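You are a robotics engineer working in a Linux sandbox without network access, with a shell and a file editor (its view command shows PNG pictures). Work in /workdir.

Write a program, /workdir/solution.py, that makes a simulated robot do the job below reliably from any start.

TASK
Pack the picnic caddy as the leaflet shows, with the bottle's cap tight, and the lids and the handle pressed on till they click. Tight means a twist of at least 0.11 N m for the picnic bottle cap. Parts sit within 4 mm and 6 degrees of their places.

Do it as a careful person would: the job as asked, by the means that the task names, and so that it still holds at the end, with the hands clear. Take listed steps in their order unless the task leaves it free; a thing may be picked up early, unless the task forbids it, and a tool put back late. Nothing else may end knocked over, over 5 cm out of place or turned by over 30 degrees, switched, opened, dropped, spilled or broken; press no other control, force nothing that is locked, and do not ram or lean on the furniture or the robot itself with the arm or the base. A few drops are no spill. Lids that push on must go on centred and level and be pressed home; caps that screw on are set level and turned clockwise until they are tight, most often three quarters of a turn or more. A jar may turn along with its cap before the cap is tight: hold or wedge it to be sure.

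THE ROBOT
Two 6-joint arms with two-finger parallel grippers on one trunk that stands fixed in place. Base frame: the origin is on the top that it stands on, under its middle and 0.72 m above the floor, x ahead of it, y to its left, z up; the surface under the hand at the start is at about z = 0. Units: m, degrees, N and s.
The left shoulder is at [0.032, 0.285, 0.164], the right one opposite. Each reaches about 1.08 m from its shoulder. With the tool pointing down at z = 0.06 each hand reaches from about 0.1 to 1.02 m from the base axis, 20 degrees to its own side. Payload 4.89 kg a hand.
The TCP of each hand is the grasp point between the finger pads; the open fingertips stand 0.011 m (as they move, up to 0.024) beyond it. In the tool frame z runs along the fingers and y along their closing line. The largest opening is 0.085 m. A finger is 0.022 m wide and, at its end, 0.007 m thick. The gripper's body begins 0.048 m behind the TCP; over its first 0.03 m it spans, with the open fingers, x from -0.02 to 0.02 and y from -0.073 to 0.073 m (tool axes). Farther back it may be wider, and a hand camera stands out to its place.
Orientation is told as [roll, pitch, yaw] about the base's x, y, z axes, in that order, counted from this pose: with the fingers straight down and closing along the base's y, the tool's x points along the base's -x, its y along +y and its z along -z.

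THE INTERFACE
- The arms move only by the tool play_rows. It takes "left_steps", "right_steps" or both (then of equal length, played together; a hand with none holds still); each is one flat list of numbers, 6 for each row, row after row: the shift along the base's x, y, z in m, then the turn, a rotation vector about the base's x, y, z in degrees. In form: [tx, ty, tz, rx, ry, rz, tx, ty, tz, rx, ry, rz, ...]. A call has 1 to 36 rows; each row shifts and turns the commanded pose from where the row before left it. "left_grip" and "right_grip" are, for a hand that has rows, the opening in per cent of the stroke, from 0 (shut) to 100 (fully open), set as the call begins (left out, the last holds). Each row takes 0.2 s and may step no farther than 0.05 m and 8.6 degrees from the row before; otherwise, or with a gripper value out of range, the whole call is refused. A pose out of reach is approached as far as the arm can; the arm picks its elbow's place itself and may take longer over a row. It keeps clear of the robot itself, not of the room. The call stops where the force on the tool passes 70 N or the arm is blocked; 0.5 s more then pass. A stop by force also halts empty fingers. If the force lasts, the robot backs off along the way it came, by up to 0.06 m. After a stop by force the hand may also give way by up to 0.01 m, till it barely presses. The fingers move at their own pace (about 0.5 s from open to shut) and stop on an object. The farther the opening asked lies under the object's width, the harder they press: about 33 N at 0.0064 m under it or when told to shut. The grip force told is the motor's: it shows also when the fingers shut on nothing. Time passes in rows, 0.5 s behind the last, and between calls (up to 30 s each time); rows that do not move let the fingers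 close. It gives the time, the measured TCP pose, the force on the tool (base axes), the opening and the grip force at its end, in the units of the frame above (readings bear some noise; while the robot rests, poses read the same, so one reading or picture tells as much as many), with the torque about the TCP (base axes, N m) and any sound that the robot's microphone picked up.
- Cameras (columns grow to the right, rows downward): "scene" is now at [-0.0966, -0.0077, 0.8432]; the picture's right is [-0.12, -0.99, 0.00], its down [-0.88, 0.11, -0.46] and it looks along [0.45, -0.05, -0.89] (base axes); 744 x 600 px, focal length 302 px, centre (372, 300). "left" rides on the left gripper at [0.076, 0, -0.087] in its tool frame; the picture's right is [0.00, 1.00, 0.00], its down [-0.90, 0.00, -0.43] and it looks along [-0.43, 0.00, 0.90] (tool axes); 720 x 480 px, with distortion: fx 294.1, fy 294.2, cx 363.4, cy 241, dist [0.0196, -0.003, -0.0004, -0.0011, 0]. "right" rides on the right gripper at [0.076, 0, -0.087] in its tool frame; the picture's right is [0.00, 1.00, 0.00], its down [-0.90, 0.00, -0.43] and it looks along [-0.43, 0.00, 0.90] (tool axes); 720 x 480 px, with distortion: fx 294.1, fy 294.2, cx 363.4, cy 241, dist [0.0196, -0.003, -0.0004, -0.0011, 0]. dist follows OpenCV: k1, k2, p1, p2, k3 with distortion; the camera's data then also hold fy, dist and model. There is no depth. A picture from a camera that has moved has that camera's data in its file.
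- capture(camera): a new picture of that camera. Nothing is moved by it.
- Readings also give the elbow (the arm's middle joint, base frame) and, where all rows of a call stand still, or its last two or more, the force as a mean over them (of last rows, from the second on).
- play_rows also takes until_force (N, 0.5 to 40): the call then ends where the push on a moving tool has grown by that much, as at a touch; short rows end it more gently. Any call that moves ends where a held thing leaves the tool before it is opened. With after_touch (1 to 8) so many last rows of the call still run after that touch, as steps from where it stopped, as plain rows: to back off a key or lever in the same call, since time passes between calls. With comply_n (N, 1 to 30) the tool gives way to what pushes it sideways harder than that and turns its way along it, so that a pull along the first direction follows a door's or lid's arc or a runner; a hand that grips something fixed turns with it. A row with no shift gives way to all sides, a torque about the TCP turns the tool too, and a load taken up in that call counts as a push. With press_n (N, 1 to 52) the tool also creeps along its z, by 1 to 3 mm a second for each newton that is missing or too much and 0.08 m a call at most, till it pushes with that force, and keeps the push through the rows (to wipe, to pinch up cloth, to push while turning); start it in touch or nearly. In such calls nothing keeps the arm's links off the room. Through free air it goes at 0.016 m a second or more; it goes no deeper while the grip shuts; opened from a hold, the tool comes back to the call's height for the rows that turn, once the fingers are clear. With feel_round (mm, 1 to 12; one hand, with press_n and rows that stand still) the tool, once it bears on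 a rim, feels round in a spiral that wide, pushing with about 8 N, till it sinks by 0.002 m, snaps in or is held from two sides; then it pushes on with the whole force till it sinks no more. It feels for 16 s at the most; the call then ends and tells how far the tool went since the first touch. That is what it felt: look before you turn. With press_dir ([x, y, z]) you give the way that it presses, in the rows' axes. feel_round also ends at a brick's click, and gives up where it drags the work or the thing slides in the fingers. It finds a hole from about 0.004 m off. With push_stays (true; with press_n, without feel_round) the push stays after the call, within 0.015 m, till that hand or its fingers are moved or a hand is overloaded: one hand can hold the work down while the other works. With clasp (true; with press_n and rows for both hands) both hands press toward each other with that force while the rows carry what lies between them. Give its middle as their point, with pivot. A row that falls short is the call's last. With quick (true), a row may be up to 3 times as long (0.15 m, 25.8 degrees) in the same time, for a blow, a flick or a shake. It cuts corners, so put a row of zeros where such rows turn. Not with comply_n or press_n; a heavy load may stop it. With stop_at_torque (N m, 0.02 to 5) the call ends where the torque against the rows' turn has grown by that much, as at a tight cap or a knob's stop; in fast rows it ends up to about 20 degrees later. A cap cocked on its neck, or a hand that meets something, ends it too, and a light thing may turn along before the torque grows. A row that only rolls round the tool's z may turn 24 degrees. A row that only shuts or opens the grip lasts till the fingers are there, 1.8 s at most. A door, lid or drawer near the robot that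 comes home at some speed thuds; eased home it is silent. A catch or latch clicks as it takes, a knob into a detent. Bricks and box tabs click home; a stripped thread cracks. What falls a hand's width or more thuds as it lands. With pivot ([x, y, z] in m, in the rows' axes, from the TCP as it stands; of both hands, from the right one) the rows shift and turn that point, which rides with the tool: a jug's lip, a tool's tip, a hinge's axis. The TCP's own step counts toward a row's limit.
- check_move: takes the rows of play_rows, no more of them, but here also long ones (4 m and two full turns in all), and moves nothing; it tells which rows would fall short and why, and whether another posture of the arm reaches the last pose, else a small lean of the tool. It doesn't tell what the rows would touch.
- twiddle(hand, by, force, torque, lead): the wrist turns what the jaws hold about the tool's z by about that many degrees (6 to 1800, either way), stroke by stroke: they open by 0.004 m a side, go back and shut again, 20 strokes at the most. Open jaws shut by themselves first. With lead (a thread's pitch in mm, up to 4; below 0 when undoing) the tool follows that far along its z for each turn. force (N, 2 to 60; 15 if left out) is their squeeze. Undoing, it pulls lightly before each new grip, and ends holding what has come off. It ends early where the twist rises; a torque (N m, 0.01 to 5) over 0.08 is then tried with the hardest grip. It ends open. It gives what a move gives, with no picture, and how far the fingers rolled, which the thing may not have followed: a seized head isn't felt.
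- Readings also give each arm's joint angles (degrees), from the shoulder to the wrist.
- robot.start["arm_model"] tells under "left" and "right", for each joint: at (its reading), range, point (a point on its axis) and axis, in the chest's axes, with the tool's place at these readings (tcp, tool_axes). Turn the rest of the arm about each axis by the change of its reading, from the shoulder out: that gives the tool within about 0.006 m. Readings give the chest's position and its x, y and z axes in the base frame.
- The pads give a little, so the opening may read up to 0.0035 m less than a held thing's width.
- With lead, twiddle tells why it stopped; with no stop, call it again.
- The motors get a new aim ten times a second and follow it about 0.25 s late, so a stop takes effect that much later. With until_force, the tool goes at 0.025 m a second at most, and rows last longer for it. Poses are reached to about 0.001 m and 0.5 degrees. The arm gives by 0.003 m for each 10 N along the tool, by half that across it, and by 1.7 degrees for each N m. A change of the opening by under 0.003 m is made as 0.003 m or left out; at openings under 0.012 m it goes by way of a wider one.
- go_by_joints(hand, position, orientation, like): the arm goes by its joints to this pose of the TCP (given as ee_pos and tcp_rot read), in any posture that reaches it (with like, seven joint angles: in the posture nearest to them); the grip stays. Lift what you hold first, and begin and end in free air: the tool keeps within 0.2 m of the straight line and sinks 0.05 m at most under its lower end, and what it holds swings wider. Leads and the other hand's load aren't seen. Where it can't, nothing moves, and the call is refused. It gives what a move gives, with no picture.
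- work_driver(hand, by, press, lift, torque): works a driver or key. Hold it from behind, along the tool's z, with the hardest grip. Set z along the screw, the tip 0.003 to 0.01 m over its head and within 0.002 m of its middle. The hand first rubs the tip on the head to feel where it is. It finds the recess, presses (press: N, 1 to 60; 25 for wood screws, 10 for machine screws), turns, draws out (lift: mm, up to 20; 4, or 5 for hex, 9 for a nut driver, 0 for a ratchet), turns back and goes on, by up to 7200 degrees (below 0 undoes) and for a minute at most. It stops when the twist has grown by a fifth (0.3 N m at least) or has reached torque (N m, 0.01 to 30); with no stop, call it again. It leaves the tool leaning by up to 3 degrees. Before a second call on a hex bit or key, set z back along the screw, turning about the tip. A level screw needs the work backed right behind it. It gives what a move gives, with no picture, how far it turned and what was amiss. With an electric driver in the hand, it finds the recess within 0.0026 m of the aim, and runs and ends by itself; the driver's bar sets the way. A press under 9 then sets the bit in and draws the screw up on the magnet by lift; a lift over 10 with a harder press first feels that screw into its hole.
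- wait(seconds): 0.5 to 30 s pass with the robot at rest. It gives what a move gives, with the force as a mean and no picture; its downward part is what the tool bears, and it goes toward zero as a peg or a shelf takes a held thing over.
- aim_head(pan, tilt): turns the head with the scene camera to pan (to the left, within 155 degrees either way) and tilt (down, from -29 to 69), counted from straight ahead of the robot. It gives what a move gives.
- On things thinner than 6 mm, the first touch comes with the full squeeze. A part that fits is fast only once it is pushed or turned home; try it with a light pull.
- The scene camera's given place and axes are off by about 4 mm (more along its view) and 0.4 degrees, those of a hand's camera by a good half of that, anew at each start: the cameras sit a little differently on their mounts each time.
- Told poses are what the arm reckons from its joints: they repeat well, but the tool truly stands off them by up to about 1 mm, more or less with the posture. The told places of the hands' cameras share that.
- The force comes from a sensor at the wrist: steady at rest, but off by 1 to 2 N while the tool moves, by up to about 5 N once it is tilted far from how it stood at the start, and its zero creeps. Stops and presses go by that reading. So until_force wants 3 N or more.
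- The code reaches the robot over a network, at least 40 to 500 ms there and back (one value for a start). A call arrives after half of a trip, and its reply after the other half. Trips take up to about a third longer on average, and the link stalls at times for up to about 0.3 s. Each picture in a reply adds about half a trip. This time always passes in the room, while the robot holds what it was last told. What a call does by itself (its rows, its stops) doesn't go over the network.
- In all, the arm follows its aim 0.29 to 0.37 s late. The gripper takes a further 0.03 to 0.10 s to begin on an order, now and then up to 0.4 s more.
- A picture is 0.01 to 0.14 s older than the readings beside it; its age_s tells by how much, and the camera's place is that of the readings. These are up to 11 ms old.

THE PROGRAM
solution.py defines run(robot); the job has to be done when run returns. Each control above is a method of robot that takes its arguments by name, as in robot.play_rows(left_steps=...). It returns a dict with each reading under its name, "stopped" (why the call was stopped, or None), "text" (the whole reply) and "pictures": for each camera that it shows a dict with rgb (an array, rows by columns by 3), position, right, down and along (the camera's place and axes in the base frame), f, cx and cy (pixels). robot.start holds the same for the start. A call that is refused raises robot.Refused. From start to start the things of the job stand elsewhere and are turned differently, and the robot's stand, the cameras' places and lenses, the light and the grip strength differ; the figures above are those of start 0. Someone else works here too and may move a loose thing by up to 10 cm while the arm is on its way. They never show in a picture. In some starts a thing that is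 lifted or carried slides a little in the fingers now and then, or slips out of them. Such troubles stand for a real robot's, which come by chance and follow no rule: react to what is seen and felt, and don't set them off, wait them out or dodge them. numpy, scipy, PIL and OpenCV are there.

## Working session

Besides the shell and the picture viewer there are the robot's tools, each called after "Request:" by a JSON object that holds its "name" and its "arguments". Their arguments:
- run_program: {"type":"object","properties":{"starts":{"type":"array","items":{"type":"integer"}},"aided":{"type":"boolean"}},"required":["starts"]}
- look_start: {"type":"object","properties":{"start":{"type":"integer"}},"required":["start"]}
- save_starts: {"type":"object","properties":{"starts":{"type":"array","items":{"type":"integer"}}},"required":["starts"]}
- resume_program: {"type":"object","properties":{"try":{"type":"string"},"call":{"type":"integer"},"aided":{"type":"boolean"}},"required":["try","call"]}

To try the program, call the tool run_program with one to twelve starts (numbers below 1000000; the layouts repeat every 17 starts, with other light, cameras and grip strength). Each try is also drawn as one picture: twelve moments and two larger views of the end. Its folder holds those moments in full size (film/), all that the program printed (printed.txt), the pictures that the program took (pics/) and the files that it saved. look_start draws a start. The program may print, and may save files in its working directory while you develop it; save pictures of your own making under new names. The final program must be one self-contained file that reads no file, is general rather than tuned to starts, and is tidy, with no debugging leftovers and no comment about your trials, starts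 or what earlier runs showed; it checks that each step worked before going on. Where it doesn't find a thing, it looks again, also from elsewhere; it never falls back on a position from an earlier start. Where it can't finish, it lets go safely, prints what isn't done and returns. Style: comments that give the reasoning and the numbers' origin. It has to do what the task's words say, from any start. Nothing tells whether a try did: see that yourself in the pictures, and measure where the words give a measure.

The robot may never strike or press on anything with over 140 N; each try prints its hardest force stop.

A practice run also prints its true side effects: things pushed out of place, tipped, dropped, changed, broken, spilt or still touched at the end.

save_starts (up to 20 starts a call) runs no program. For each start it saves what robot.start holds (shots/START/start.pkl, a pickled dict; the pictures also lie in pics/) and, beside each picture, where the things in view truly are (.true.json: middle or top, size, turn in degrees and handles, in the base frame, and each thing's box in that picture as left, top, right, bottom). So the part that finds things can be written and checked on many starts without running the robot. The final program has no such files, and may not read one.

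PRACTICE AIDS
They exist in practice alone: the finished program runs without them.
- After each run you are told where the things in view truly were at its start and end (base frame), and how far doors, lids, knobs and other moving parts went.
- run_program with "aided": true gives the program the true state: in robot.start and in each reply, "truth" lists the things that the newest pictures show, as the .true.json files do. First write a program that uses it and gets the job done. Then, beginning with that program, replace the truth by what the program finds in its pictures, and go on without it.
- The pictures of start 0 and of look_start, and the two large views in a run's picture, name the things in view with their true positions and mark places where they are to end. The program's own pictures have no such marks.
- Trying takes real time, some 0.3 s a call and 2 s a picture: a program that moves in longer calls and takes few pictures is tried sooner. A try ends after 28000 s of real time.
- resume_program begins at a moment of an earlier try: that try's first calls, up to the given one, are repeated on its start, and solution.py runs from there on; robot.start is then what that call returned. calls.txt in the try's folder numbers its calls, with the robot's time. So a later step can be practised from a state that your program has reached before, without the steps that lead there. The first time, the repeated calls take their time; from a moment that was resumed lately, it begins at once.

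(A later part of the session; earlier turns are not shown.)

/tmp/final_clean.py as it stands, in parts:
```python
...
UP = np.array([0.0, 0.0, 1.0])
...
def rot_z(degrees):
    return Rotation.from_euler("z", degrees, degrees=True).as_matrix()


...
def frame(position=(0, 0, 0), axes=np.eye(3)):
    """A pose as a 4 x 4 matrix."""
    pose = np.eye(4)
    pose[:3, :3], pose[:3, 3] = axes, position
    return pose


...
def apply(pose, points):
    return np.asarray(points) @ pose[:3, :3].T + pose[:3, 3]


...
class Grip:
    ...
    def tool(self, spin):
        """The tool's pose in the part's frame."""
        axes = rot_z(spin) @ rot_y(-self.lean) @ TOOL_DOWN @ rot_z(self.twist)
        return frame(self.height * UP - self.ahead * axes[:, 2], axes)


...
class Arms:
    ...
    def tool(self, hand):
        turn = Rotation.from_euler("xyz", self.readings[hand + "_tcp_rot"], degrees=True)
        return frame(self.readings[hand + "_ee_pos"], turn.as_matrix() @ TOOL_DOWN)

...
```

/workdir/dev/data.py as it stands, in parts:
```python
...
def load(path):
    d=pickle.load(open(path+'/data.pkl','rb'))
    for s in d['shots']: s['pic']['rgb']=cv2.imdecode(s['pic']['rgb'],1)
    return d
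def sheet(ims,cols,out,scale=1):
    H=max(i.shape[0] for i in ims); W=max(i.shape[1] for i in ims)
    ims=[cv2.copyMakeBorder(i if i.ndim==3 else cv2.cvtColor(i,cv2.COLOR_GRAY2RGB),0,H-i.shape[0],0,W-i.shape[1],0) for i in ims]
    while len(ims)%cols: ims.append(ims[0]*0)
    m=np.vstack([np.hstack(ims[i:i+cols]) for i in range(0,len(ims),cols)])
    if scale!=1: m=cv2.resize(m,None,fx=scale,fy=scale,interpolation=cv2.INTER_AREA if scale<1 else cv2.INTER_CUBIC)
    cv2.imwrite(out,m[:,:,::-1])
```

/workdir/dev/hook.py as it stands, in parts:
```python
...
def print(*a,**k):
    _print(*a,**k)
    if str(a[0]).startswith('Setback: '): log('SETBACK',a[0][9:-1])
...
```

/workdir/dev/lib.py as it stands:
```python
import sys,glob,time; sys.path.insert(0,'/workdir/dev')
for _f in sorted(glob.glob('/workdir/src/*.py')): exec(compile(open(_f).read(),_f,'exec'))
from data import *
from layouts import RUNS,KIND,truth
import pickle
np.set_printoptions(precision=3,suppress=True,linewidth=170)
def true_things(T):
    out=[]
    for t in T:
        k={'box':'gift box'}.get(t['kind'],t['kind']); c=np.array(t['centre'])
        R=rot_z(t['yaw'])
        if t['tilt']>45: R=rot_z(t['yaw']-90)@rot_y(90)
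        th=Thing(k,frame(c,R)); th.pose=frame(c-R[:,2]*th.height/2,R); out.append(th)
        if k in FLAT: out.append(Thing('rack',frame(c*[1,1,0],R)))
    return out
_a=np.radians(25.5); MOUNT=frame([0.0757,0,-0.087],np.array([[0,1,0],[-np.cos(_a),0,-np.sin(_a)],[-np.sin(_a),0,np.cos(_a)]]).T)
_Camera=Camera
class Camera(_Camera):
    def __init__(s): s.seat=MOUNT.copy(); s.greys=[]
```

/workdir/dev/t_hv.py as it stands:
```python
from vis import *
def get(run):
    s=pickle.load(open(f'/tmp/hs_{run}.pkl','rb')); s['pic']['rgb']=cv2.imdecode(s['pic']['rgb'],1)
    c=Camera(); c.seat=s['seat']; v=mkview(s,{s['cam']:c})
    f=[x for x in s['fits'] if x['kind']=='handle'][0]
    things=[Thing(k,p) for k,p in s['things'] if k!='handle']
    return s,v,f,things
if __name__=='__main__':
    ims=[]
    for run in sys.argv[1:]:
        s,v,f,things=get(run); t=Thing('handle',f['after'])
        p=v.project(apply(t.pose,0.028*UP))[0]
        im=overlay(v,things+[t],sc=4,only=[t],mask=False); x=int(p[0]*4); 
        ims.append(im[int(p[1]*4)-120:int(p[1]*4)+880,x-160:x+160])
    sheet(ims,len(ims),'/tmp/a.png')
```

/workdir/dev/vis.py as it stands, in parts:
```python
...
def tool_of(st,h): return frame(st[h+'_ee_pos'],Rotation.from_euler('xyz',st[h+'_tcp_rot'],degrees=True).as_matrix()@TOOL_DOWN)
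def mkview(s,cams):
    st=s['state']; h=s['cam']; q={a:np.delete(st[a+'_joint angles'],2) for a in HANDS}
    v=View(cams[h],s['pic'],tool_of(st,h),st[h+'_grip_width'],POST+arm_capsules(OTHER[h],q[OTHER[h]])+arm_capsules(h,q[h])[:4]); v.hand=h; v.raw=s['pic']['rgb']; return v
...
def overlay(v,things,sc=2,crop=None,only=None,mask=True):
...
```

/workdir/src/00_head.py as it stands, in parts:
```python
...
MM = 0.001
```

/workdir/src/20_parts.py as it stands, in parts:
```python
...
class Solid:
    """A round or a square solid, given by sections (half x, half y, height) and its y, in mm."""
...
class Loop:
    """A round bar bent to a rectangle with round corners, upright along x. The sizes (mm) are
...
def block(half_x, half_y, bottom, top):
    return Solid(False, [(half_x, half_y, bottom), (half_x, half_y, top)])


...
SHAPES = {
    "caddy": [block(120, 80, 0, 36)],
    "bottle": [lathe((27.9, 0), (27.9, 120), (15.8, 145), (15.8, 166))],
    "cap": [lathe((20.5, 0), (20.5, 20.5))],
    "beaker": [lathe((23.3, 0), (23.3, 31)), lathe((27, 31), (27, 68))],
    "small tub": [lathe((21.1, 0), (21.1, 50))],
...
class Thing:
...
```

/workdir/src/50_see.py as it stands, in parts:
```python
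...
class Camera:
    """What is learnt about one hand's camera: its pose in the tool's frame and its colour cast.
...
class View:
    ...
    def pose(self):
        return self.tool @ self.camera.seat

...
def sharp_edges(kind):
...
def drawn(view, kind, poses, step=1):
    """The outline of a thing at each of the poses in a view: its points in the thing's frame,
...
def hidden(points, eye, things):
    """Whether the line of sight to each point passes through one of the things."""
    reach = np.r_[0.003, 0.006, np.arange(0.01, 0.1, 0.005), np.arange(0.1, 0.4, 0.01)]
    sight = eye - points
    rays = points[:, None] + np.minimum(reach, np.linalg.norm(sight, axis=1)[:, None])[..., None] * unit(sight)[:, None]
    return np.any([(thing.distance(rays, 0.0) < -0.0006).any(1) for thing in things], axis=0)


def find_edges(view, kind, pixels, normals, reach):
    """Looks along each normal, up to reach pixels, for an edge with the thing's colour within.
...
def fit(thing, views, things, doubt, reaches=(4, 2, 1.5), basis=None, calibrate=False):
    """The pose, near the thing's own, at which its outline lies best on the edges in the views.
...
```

View /tmp/a.png

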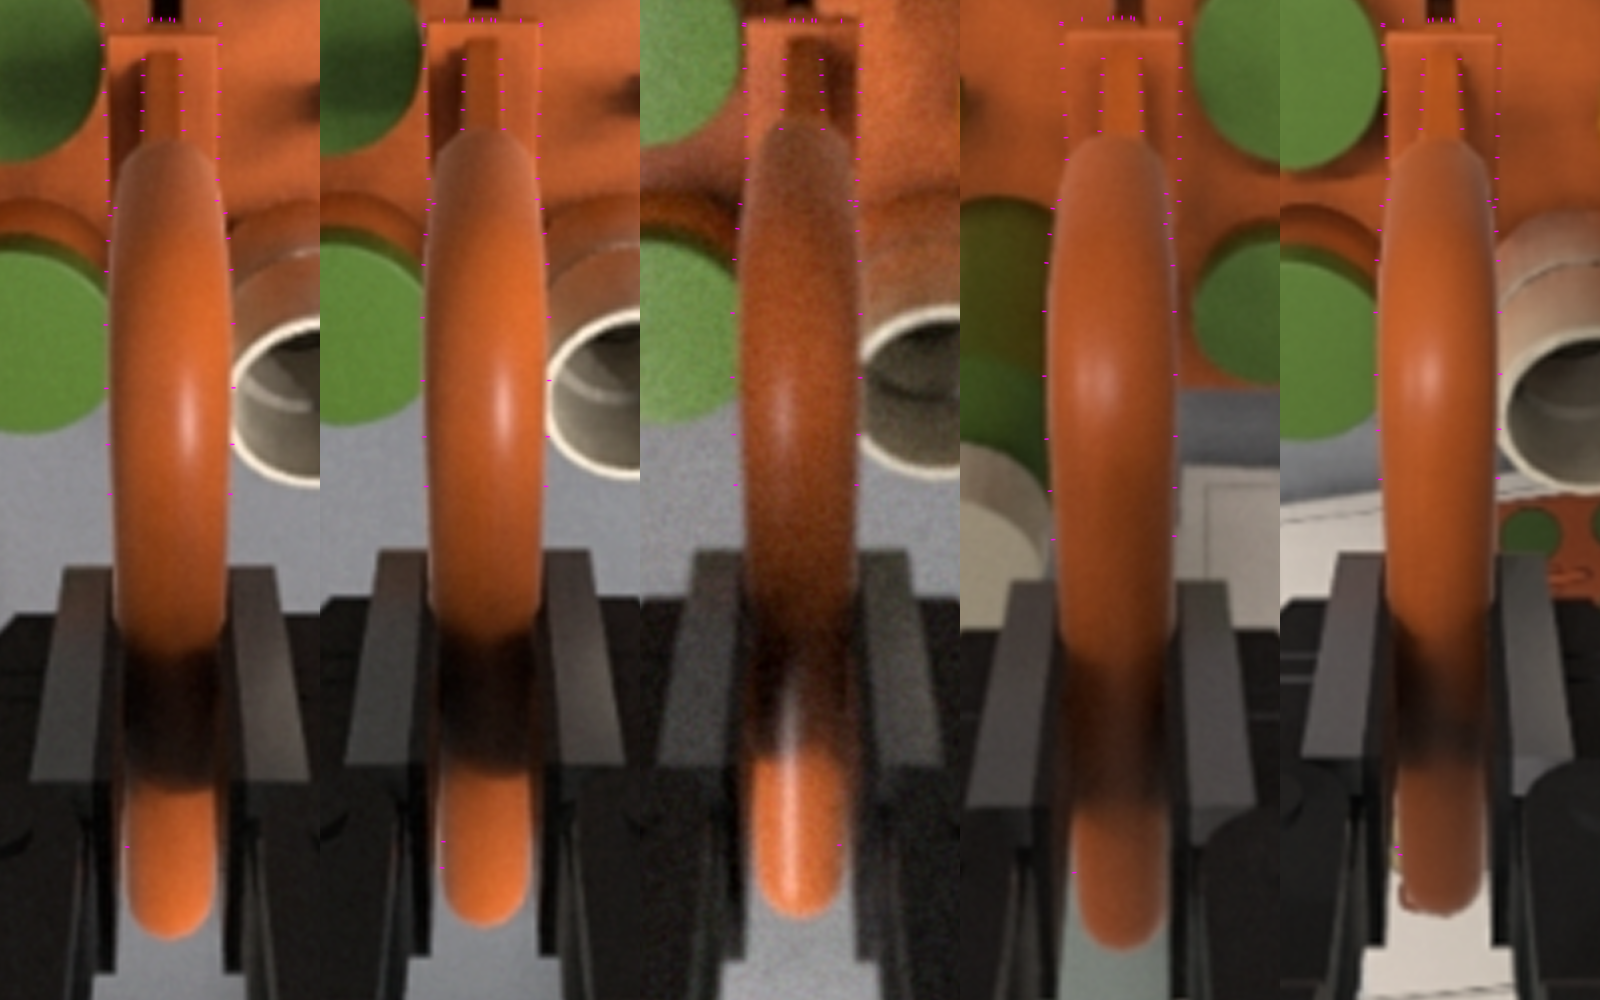

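```bash
cd /workdir/dev && export OMP_NUM_THREADS=1 && grep -n "0\.005" ../src/60_find.py ../src/80_table.py ../src/30_room.py; cat > t_hs.py <<'EOF'
from vis import *
# collect views of the handle standing in its rack, with the calibrated camera seat
out=[]
for f in sorted(glob.glob('/workdir/runs/0[2-4]*/data.pkl')):
    try: D=pickle.load(open(f,'rb'))
    except Exception: continue
    seats={}
    for s in D['shots']:
        if 'seat' in s: seats[s['cam']]=s['seat']
    for s in D['shots']:
        T=[t for t in s['truth'] if t['kind']=='handle']
        if not T or T[0]['tilt']>2 or abs(T[0]['centre'][2]-0.108)>0.0011 or s['cam'] not in seats: continue
        h=s['cam']; cam=tool_of(s['state'],h)@seats[h]; c=np.array(T[0]['centre'])
        l=(cam[:3,3]-c)@rot_z(T[0]['yaw']); loc=(c-cam[:3,3])@cam[:3,:3]
        if loc[2]<0.05 or abs(loc[0]/loc[2])>1.0 or abs(loc[1]/loc[2])>0.6: continue
        out.append((294/loc[2]*abs(l[1])/np.linalg.norm(l)/1000,f.split('/')[-2],dict(s,seat=seats[h]),T[0]))
out.sort(key=lambda o:-o[0]); print(len(out)); seen={}; keep=[]
for o in out:
    if seen.get(o[1],0)<2: seen[o[1]]=seen.get(o[1],0)+1; keep.append(o)
print([(round(o[0],2),o[1]) for o in keep[:30]]); pickle.dump(keep[:40],open('/tmp/hside.pkl','wb'))
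ims=[]
for o in keep[:6]:
    s=o[2]; s['pic']=dict(s['pic'],rgb=cv2.imdecode(s['pic']['rgb'],1)); c=Camera(); c.seat=s['seat']; v=mkview(s,{s['cam']:c})
    t=Thing('handle',frame([*o[3]['centre'][:2],0.005],rot_z(o[3]['yaw']))); rack=Thing('rack',frame([*o[3]['centre'][:2],0],rot_z(o[3]['yaw'])))
    t.pose=fit(t,[v],[t,rack],[2,2,2,0.3,0.3,1])[0]
    ims.append(overlay(v,[t,rack],sc=3,crop=(t.middle,520,520),only=[t],mask=False))
sheet(ims,3,'/tmp/a.png')
EOF
python t_hs.py
```

```text
../src/60_find.py:7:RACK_FLOOR = 0.005  # flat parts stand so high in their racks
1474
[(np.float64(1.35), '036_start5'), (np.float64(1.33), '040_start205'), (np.float64(1.33), '039_start205'), (np.float64(1.33), '030_start14'), (np.float64(1.3), '037_start7'), (np.float64(1.3), '028_start15'), (np.float64(1.29), '030_start15'), (np.float64(1.28), '037_start10'), (np.float64(1.28), '037_start17'), (np.float64(1.28), '032_start8'), (np.float64(1.27), '030_start16'), (np.float64(1.25), '028_start16'), (np.float64(1.25), '030_start3'), (np.float64(1.24), '035_start6'), (np.float64(1.24), '037_start13'), (np.float64(1.2), '035_start9'), (np.float64(1.17), '036_start5'), (np.float64(1.17), '040_start205'), (np.float64(1.17), '039_start205'), (np.float64(1.14), '037_start17'), (np.float64(1.14), '037_start7'), (np.float64(1.14), '030_start15'), (np.float64(1.13), '037_start10'), (np.float64(1.13), '030_start14'), (np.float64(1.12), '028_start15'), (np.float64(1.12), '030_start16'), (np.float64(1.11), '032_start8'), (np.float64(1.11), '035_start2'), (np.float64(1.11), '020_start7'), (np.float64(1.11), '030_start3')]
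```

View /tmp/a.png

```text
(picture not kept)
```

```bash
cd /workdir/dev && export OMP_NUM_THREADS=1 && cat > t_hl.py <<'EOF'
from vis import *
out=[]
for f in sorted(glob.glob('/workdir/runs/0[2-4]*/data.pkl')):
    try: D=pickle.load(open(f,'rb'))
    except Exception: continue
    for s in D['shots']:
        T=[t for t in s['truth'] if t['kind']=='handle']
        F=[x for x in s.get('fits',[]) if x['kind']=='handle']
        if not T or T[0]['tilt']<70 or not F: continue
        x=max(F,key=lambda x:x['share']*min(x['n'],80)); h=s['cam']; cam=tool_of(s['state'],h)@s['seat']
        foot=apply(x['after'],0.02*UP); loc=(foot-cam[:3,3])@cam[:3,:3]
        if loc[2]<0.05 or abs(loc[0]/loc[2])>1.1 or abs(loc[1]/loc[2])>0.7 or x['share']<0.5: continue
        out.append((np.linalg.norm(loc),f.split('/')[-2],s,x))
out.sort(key=lambda o:o[0]); print(len(out),[(round(float(o[0]),2),o[1],round(float(o[3]['share']),2)) for o in out[:20]])
pickle.dump(out,open('/tmp/hlie.pkl','wb'))
ims=[]; seen=set()
for o in out:
    if o[1] in seen or len(ims)==4: continue
    seen.add(o[1])
    s=o[2]; s['pic']=dict(s['pic'],rgb=cv2.imdecode(s['pic']['rgb'],1)); c=Camera(); c.seat=s['seat']; v=mkview(s,{s['cam']:c})
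    t=Thing('handle',o[3]['after'])
    ims.append(overlay(v,[t],sc=4,crop=(apply(t.pose,0.025*UP),600,500),only=[t],mask=False))
sheet(ims,2,'/tmp/a.png')
EOF
python t_hl.py
```

```text
10 [(0.15, '037_start7', 0.51), (0.18, '036_start5', 0.6), (0.19, '036_start5', 0.59), (0.19, '037_start7', 0.52), (0.19, '035_start6', 0.54), (0.19, '030_start16', 0.5), (0.2, '035_start6', 0.57), (0.21, '030_start16', 0.51), (0.21, '036_start5', 0.52), (0.22, '036_start5', 0.55)]
```

View /tmp/a.png

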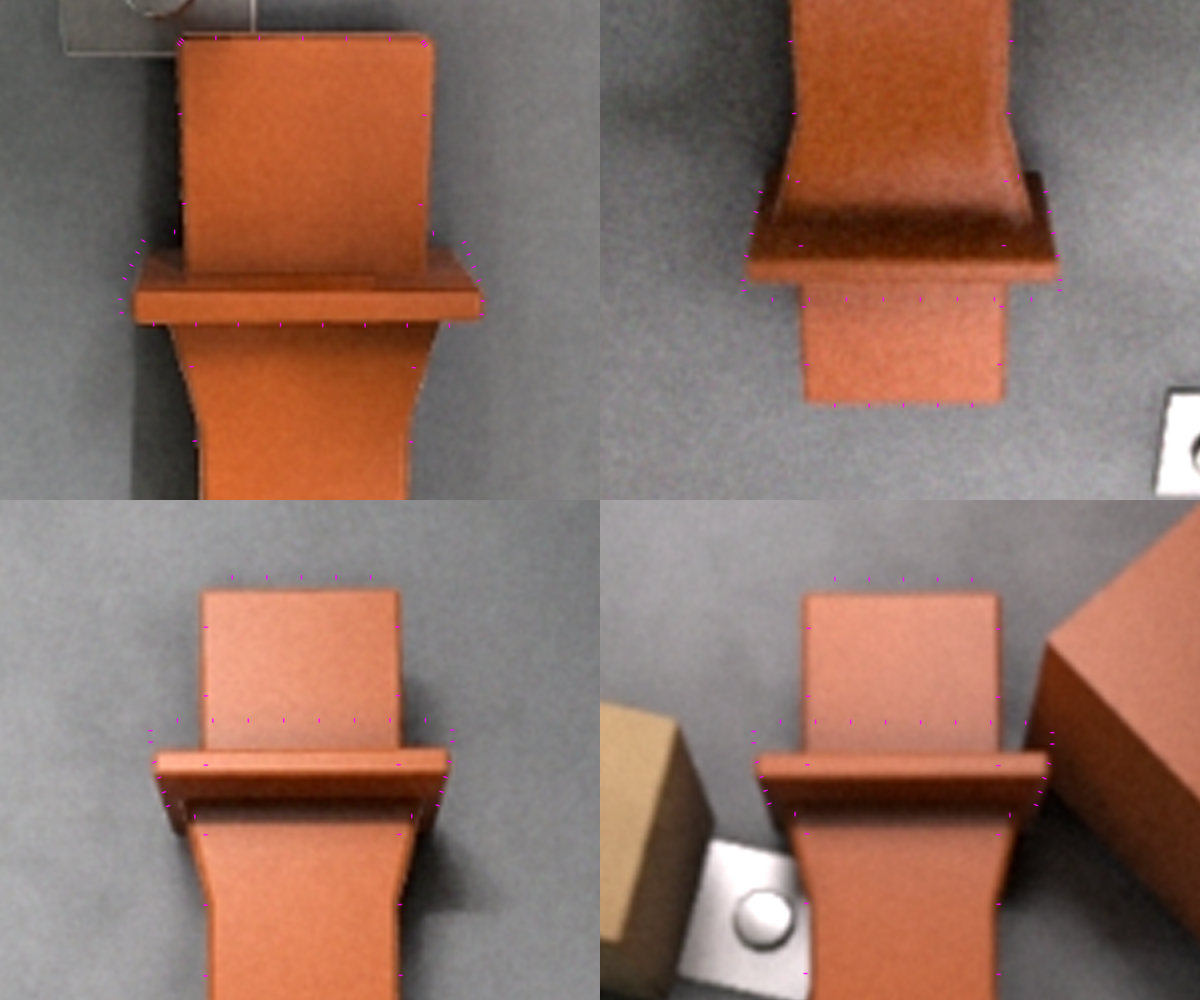

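```bash
cd /workdir/dev && export OMP_NUM_THREADS=1 && cat > t_hfit.py <<'EOF'
from vis import *
from t_hv import get
def mk(s):
    s=dict(s,pic=dict(s['pic']))
    if s['pic']['rgb'].ndim<3: s['pic']['rgb']=cv2.imdecode(s['pic']['rgb'],1)
    c=Camera(); c.seat=s['seat']; return mkview(s,{s['cam']:c})
def shape(p):
    return [block(p['tx'],p['ty'],0,p['c0']),block(p['cx'],p['cy'],p['c0'],p['c1']),
            Solid(False,[(p['fx'],p['fy'],p['c1']),(p['sx'],p['sy'],p['ft']),(p['sx'],p['sy'],p['lb']-p['lr'])]),
            Loop(p['lx'],p['lb'],p['lt'],p['lc'],p['lr'])]
def use(p): SHAPES['handle']=shape(p); sharp_edges.cache_clear()
P=dict(tx=15,ty=3.5,c0=28,c1=31,cx=20,cy=12,fx=17,fy=5,ft=45,sx=13,sy=3.5,lx=45,lb=160,lt=197.5,lc=12,lr=5.5)
def cases():
    C=[]
    for o in pickle.load(open('/tmp/hlie.pkl','rb')): C.append(['lie',mk(o[2]),o[3]['after'],[],[3,3,3,2,2,2]])
    for o in pickle.load(open('/tmp/hside.pkl','rb'))[:28:2]:
        c=o[3]['centre']; C.append(['side',mk(o[2]),frame([*c[:2],0.006],rot_z(o[3]['yaw'])),[Thing('rack',frame([*c[:2],0],rot_z(o[3]['yaw'])))],[1.5,1.5,1.5,0.5,0.5,1]])
    return C
def residuals(c,pose,reach):
    _,v,_,things,_=c
    pts,px,n,seen=(a[0] for a in drawn(v,'handle',pose[None]))
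    seen[seen]=~hidden(apply(pose,pts[seen]),v.pose[:3,3],things+[Thing('handle',pose)])
    off,sure=find_edges(v,'handle',px[seen],n[seen],reach)
    return pts[seen],off,sure
def score(C,keep=False):
    S=[]
    for c in C:
        t=Thing('handle',c[2]); pose,share,n=fit(t,[c[1]],c[3]+[t],c[4],(5,3,2,1.5) if keep else (2,1.5)); S.append(share)
        if keep: c[2]=pose
    return np.mean(S)
if __name__=='__main__':
    C=cases(); print('old',score(C,True)); use(P); print('new',score(C,True),flush=True)
    for sweep,d in enumerate((1.0,0.5,0.3)):
        for k in P:
            st=d*(3 if k in('ft','lc') else 1.5 if k in ('lb','lt','c0','c1') else 0.6 if k in('ty','sy','lr') else 1)
            xs=P[k]+st*np.array([-2,-1,0,1,2]); ys=[]
            for x in xs: use({**P,k:x}); ys.append(score(C))
            P[k]=float(round(xs[int(np.argmax(ys))],2)); use(P); print(k,P[k],np.round(ys,3),flush=True)
        print(sweep,score(C,True),P,flush=True)
EOF
time timeout 560 python t_hfit.py
```

```text
old 0.6166165786011039
new 0.4972512861824166
tx 13.0 [0.511 0.51  0.509 0.51  0.507]
ty 4.1 [0.507 0.509 0.511 0.512 0.511]
c0 28.0 [0.484 0.487 0.512 0.492 0.493]
c1 31.0 [0.475 0.505 0.512 0.505 0.498]
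cx 20.0 [0.489 0.495 0.512 0.497 0.495]
cy 11.0 [0.497 0.512 0.512 0.502 0.485]
fx 17.0 [0.5   0.504 0.512 0.511 0.5  ]
fy 5.0 [0.51  0.511 0.512 0.508 0.509]
ft 51.0 [0.501 0.506 0.512 0.522 0.527]
sx 14.0 [0.374 0.426 0.527 0.529 0.462]
sy 2.3 [0.596 0.57  0.529 0.505 0.493]
lx 44.0 [0.592 0.603 0.596 0.586 0.578]
lb 160.0 [0.584 0.596 0.603 0.569 0.576]
lt 197.5 [0.595 0.603 0.603 0.6   0.602]
lc 12.0 [0.595 0.593 0.603 0.59  0.58 ]
lr 5.5 [0.562 0.578 0.603 0.593 0.583]
0 0.6138594026207184 {'tx': 13.0, 'ty': 4.1, 'c0': 28.0, 'c1': 31.0, 'cx': 20.0, 'cy': 11.0, 'fx': 17.0, 'fy': 5.0, 'ft': 51.0, 'sx': 14.0, 'sy': 2.3, 'lx': 44.0, 'lb': 160.0, 'lt': 197.5, 'lc': 12.0, 'lr': 5.5}
tx 14.0 [0.62  0.621 0.621 0.624 0.633]
ty 4.7 [0.632 0.633 0.633 0.634 0.634]
c0 28.0 [0.611 0.63  0.634 0.62  0.6  ]
c1 31.75 [0.606 0.623 0.634 0.641 0.633]
cx 21.0 [0.616 0.62  0.641 0.666 0.681]
cy 11.0 [0.661 0.675 0.681 0.667 0.652]
fx 17.0 [0.676 0.68  0.681 0.674 0.674]
fy 5.0 [0.677 0.679 0.681 0.678 0.672]
ft 51.0 [0.677 0.681 0.681 0.678 0.676]
sx 14.0 [0.515 0.604 0.681 0.603 0.496]
sy 2.0 [0.683 0.685 0.681 0.678 0.671]
lx 44.0 [0.67  0.681 0.685 0.683 0.672]
lb 159.25 [0.678 0.688 0.685 0.671 0.643]
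lt 199.0 [0.688 0.688 0.688 0.689 0.69 ]
lc 12.0 [0.67  0.675 0.69  0.688 0.676]
lr 5.5 [0.662 0.675 0.69  0.683 0.661]
1 0.6881758853878237 {'tx': 14.0, 'ty': 4.7, 'c0': 28.0, 'c1': 31.75, 'cx': 21.0, 'cy': 11.0, 'fx': 17.0, 'fy': 5.0, 'ft': 51.0, 'sx': 14.0, 'sy': 2.0, 'lx': 44.0, 'lb': 159.25, 'lt': 199.0, 'lc': 12.0, 'lr': 5.5}
tx 14.6 [0.692 0.697 0.703 0.711 0.715]
ty 5.06 [0.715 0.715 0.715 0.715 0.715]
c0 28.0 [0.701 0.712 0.715 0.709 0.696]
c1 31.75 [0.699 0.71  0.715 0.71  0.697]
cx 21.0 [0.689 0.704 0.715 0.71  0.695]
cy 11.0 [0.704 0.712 0.715 0.707 0.698]
fx 17.0 [0.713 0.714 0.715 0.714 0.71 ]
fy 5.0 [0.713 0.715 0.715 0.714 0.711]
ft 51.0 [0.711 0.713 0.715 0.713 0.711]
sx 14.0 [0.588 0.673 0.715 0.687 0.626]
sy 2.18 [0.712 0.713 0.715 0.715 0.714]
lx 43.4 [0.719 0.718 0.715 0.707 0.696]
lb 158.35 [0.726 0.722 0.719 0.707 0.696]
lt 199.0 [0.724 0.725 0.726 0.724 0.722]
lc 12.0 [0.708 0.719 0.726 0.725 0.714]
lr 5.5 [0.698 0.72  0.726 0.716 0.702]
2 0.7322410885243688 {'tx': 14.6, 'ty': 5.06, 'c0': 28.0, 'c1': 31.75, 'cx': 21.0, 'cy': 11.0, 'fx': 17.0, 'fy': 5.0, 'ft': 51.0, 'sx': 14.0, 'sy': 2.18, 'lx': 43.4, 'lb': 158.35, 'lt': 199.0, 'lc': 12.0, 'lr': 5.5}
real	0m33.775s
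user	0m33.461s
sys	0m0.145s
```

```bash
cd /workdir/dev && export OMP_NUM_THREADS=1 && cat > t_hfit2.py <<'EOF'
from t_hfit import *
import os
P.update({'tx': 15.3, 'ty': 4.0, 'c0': 28.0, 'c1': 31.75, 'cx': 21.0, 'cy': 11.5, 'fx': 17.0, 'fy': 5.0, 'ft': 48.0, 'sx': 14.0, 'sy': 2.8, 'lx': 43, 'lb': 158, 'lt': 197.5, 'lc': 12.0, 'lr': 5.5})
C=cases()
for f in sorted(glob.glob('/tmp/hs_0*.pkl')):
    run=f[8:-4]
    if run.startswith('040'): continue
    s,v,x,things=get(run); C.append(['held',v,x['before'],things,[1.5,1,1,0.5,0.5,0.3]])
use(P); print(score(C,True),flush=True)
for sweep,d in enumerate((0.6,0.4,0.6,0.3,0.3,0.2)):
    for k in P:
        st=d*(3 if k in('ft','lc') else 1.5 if k in ('lb','lt','c0','c1') else 0.6 if k in('ty','sy','lr') else 1)
        xs=P[k]+st*np.array([-2,-1,0,1,2]); ys=[]
        for x in xs: use({**P,k:x}); ys.append(score(C))
        P[k]=float(round(xs[int(np.argmax(ys))],2)); use(P)
        if sweep==5: print(k,P[k],np.round(ys,3))
    print(sweep,score(C,True),P,flush=True)
for kind in ('lie','side','held'): print(kind,score([c for c in C if c[0]==kind]))
pickle.dump((P,[c[2] for c in C]),open('/tmp/hfit.pkl','wb'))
ims=[]
for i in (0,1,4,10,13):
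    c=C[i]; t=Thing('handle',c[2]); ims.append(overlay(c[1],c[3]+[t],sc=4,crop=(apply(t.pose,0.025*UP),400,450),only=[t],mask=False))
for i in (1,4,10,13,16):
    c=C[i]; t=Thing('handle',c[2]); ims.append(overlay(c[1],c[3]+[t],sc=1,crop=(apply(t.pose,0.17*UP),400,450),only=[t],mask=False))
sheet(ims,5,'/tmp/a.png',0.9)
EOF
time timeout 570 python t_hfit2.py
```

```text
0.6310263094766323
0 0.681053259135389 {'tx': 14.7, 'ty': 4.0, 'c0': 28.0, 'c1': 31.75, 'cx': 21.0, 'cy': 12.1, 'fx': 18.2, 'fy': 4.4, 'ft': 49.8, 'sx': 14.0, 'sy': 3.52, 'lx': 43.6, 'lb': 157.1, 'lt': 196.6, 'lc': 12.0, 'lr': 5.5}
1 0.7026105336996549 {'tx': 15.1, 'ty': 4.0, 'c0': 28.0, 'c1': 31.15, 'cx': 21.0, 'cy': 11.7, 'fx': 17.8, 'fy': 3.6, 'ft': 49.8, 'sx': 14.0, 'sy': 3.52, 'lx': 43.6, 'lb': 157.1, 'lt': 196.0, 'lc': 12.0, 'lr': 5.5}
2 0.7073133352990596 {'tx': 15.1, 'ty': 4.0, 'c0': 27.1, 'c1': 31.15, 'cx': 21.0, 'cy': 11.7, 'fx': 17.8, 'fy': 3.6, 'ft': 49.8, 'sx': 14.0, 'sy': 3.52, 'lx': 43.6, 'lb': 157.1, 'lt': 196.0, 'lc': 12.0, 'lr': 5.5}
3 0.714281811396829 {'tx': 14.5, 'ty': 4.0, 'c0': 27.55, 'c1': 31.15, 'cx': 21.0, 'cy': 11.7, 'fx': 17.2, 'fy': 3.6, 'ft': 49.8, 'sx': 14.0, 'sy': 3.52, 'lx': 43.6, 'lb': 157.1, 'lt': 196.0, 'lc': 12.0, 'lr': 5.5}
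4 0.7162828254791883 {'tx': 14.5, 'ty': 4.0, 'c0': 27.55, 'c1': 30.7, 'cx': 21.0, 'cy': 11.7, 'fx': 17.2, 'fy': 3.6, 'ft': 49.8, 'sx': 14.0, 'sy': 3.52, 'lx': 43.6, 'lb': 157.1, 'lt': 196.0, 'lc': 12.0, 'lr': 5.5}
tx 14.5 [0.71  0.715 0.716 0.715 0.715]
ty 4.24 [0.714 0.715 0.716 0.716 0.717]
c0 27.55 [0.712 0.713 0.717 0.711 0.708]
c1 31.0 [0.71  0.713 0.717 0.717 0.713]
cx 21.0 [0.712 0.715 0.717 0.712 0.706]
cy 11.7 [0.711 0.714 0.717 0.717 0.712]
fx 17.4 [0.713 0.715 0.717 0.717 0.713]
fy 3.4 [0.717 0.718 0.717 0.716 0.715]
ft 49.8 [0.717 0.718 0.718 0.716 0.713]
sx 14.0 [0.701 0.717 0.718 0.7   0.669]
sy 3.52 [0.713 0.716 0.718 0.717 0.717]
lx 43.6 [0.711 0.715 0.718 0.716 0.714]
lb 157.1 [0.716 0.717 0.718 0.716 0.712]
lt 196.0 [0.717 0.717 0.718 0.717 0.716]
lc 12.0 [0.7   0.711 0.718 0.716 0.711]
lr 5.5 [0.692 0.711 0.718 0.71  0.695]
5 0.7172844689836657 {'tx': 14.5, 'ty': 4.24, 'c0': 27.55, 'c1': 31.0, 'cx': 21.0, 'cy': 11.7, 'fx': 17.4, 'fy': 3.4, 'ft': 49.8, 'sx': 14.0, 'sy': 3.52, 'lx': 43.6, 'lb': 157.1, 'lt': 196.0, 'lc': 12.0, 'lr': 5.5}
lie 0.7665327386013201
side 0.7117087601133606
held 0.6888411474136866
real	2m46.942s
user	2m45.626s
sys	0m0.293s
```

View /tmp/a.png

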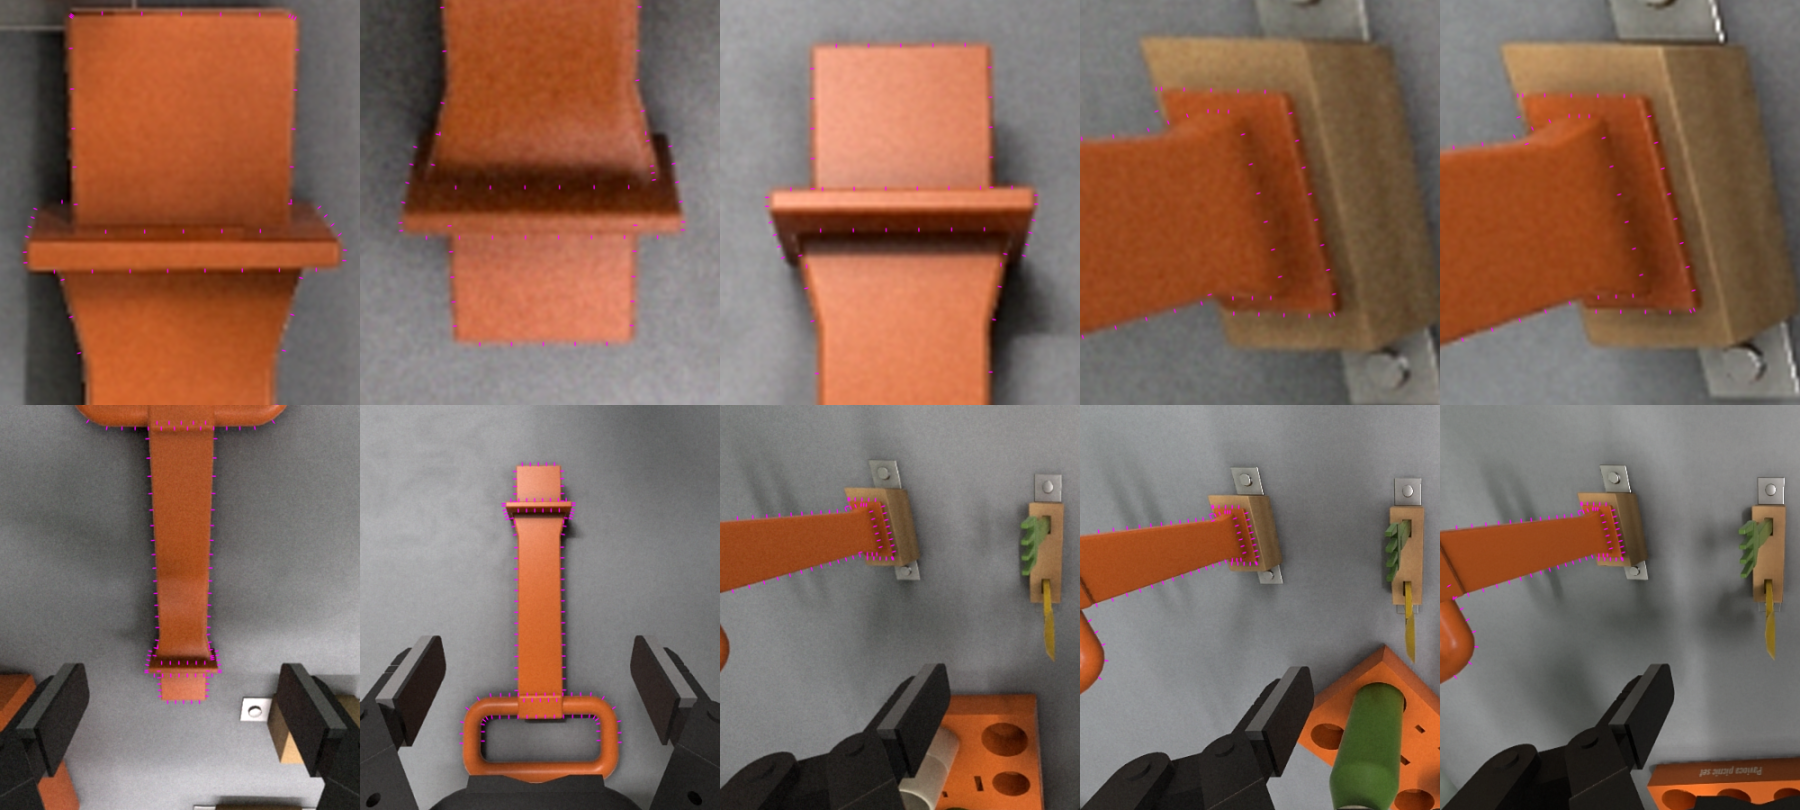

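```bash
cd /workdir/dev && export OMP_NUM_THREADS=1 && cat > t_hheld.py <<'EOF'
from t_hfit import *
OLD=SHAPES['handle']
NEW=dict(tx=15,ty=4,c0=28,c1=31,cx=21,cy=12,fx=17.5,fy=3.5,ft=50,sx=14,sy=3.5,lx=43.5,lb=157,lt=196.5,lc=12,lr=5.5)
H=[]
for f in sorted(glob.glob('/tmp/hs_0*.pkl')):
    run=f[8:-4]
    if not run.startswith('040'): H.append((run,)+get(run))
def trial(label,shp,doubt=[2.0,1.0,0.3,1.5,1.0,0.3],reaches=(6,4,2,1.5)):
    SHAPES['handle']=shp; sharp_edges.cache_clear(); R=[]; poses=[]
    for run,s,v,x,things in H:
        xs=[]
        for dx in (0,-1.5,1.5):
            t=Thing('handle',x['before']@frame([dx*MM,0,0])); pose,share,n=fit(t,[v],things+[t],doubt,reaches,x['basis'])
            tx=v.tool[:3,0]*[1,1,0]; tx/=np.linalg.norm(tx)
            T={t['kind']:t for t in s['truth']}; cf=[c for c in s['fits'] if c['kind']=='caddy'][-1]
            ec=tx@(apply(cf['after'],0.018*UP)-T['caddy']['centre'])*1000
            xs.append(tx@(pose[:3,3]-x['before'][:3,3])*1000)
            if dx==0: e=tx@(apply(pose,0.1015*UP)-T['handle']['centre'])*1000; sh=share; poses.append(pose)
        R.append([xs[0],np.ptp(xs),e,e-ec,sh])
    R=np.array(R); print(label.ljust(12),'moved',R[:,0].round(1),'\n     spread',R[:,1].round(1),f'\n     mid err {R[:,2].mean():.2f}+-{R[:,2].std():.2f} rel {R[:,3].mean():.2f}+-{R[:,3].std():.2f} share {R[:,4].mean():.2f}')
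    return poses
if __name__=='__main__':
    trial('old',OLD); p=trial('new',shape(NEW)); 
    trial('thin collar',[block(15,4,0,30),block(21,12,30,31)]+shape(NEW)[2:])
    SHAPES['handle']=shape(NEW); sharp_edges.cache_clear(); ims=[]
    for (run,s,v,x,things),pose in zip(H,p):
        t=Thing('handle',pose); ims.append(overlay(v,things+[t],sc=7,crop=(apply(pose,[0.021,0,0.031]),300,260),only=[t],mask=False))
    sheet(ims,5,'/tmp/a.png')
EOF
python t_hheld.py
```

```text
old          moved [ 0.7  0.  -0.3  1.5  0.5  0.5 -0.   0.7  0.8  1.  -0.3 -2.1  2.   1.4 -1.9] 
     spread [0.  0.  2.7 0.  0.1 0.1 3.5 3.3 1.4 2.6 0.1 3.5 2.3 3.1 2.9] 
     mid err -0.04+-0.80 rel -0.28+-1.01 share 0.71
new          moved [-0.2 -1.1 -1.3  0.3 -0.6 -0.3  0.6 -0.4  1.3 -0.2 -1.4  0.4  0.6  0.4  0. ] 
     spread [0.1 0.5 0.1 0.2 0.1 0.2 0.1 0.1 0.1 0.3 0.1 0.2 0.3 0.1 0. ] 
     mid err -0.29+-0.57 rel -0.53+-0.65 share 0.69
thin collar  moved [-0.3 -1.1 -1.3  0.4 -0.7 -0.6  1.  -0.4  1.8 -0.1 -1.4  0.4  1.   0.3 -0.1] 
     spread [0.1 0.1 0.  0.1 0.1 0.1 0.3 0.1 0.4 0.1 0.1 0.1 0.1 0.2 0.1] 
     mid err -0.25+-0.49 rel -0.49+-0.55 share 0.69
```

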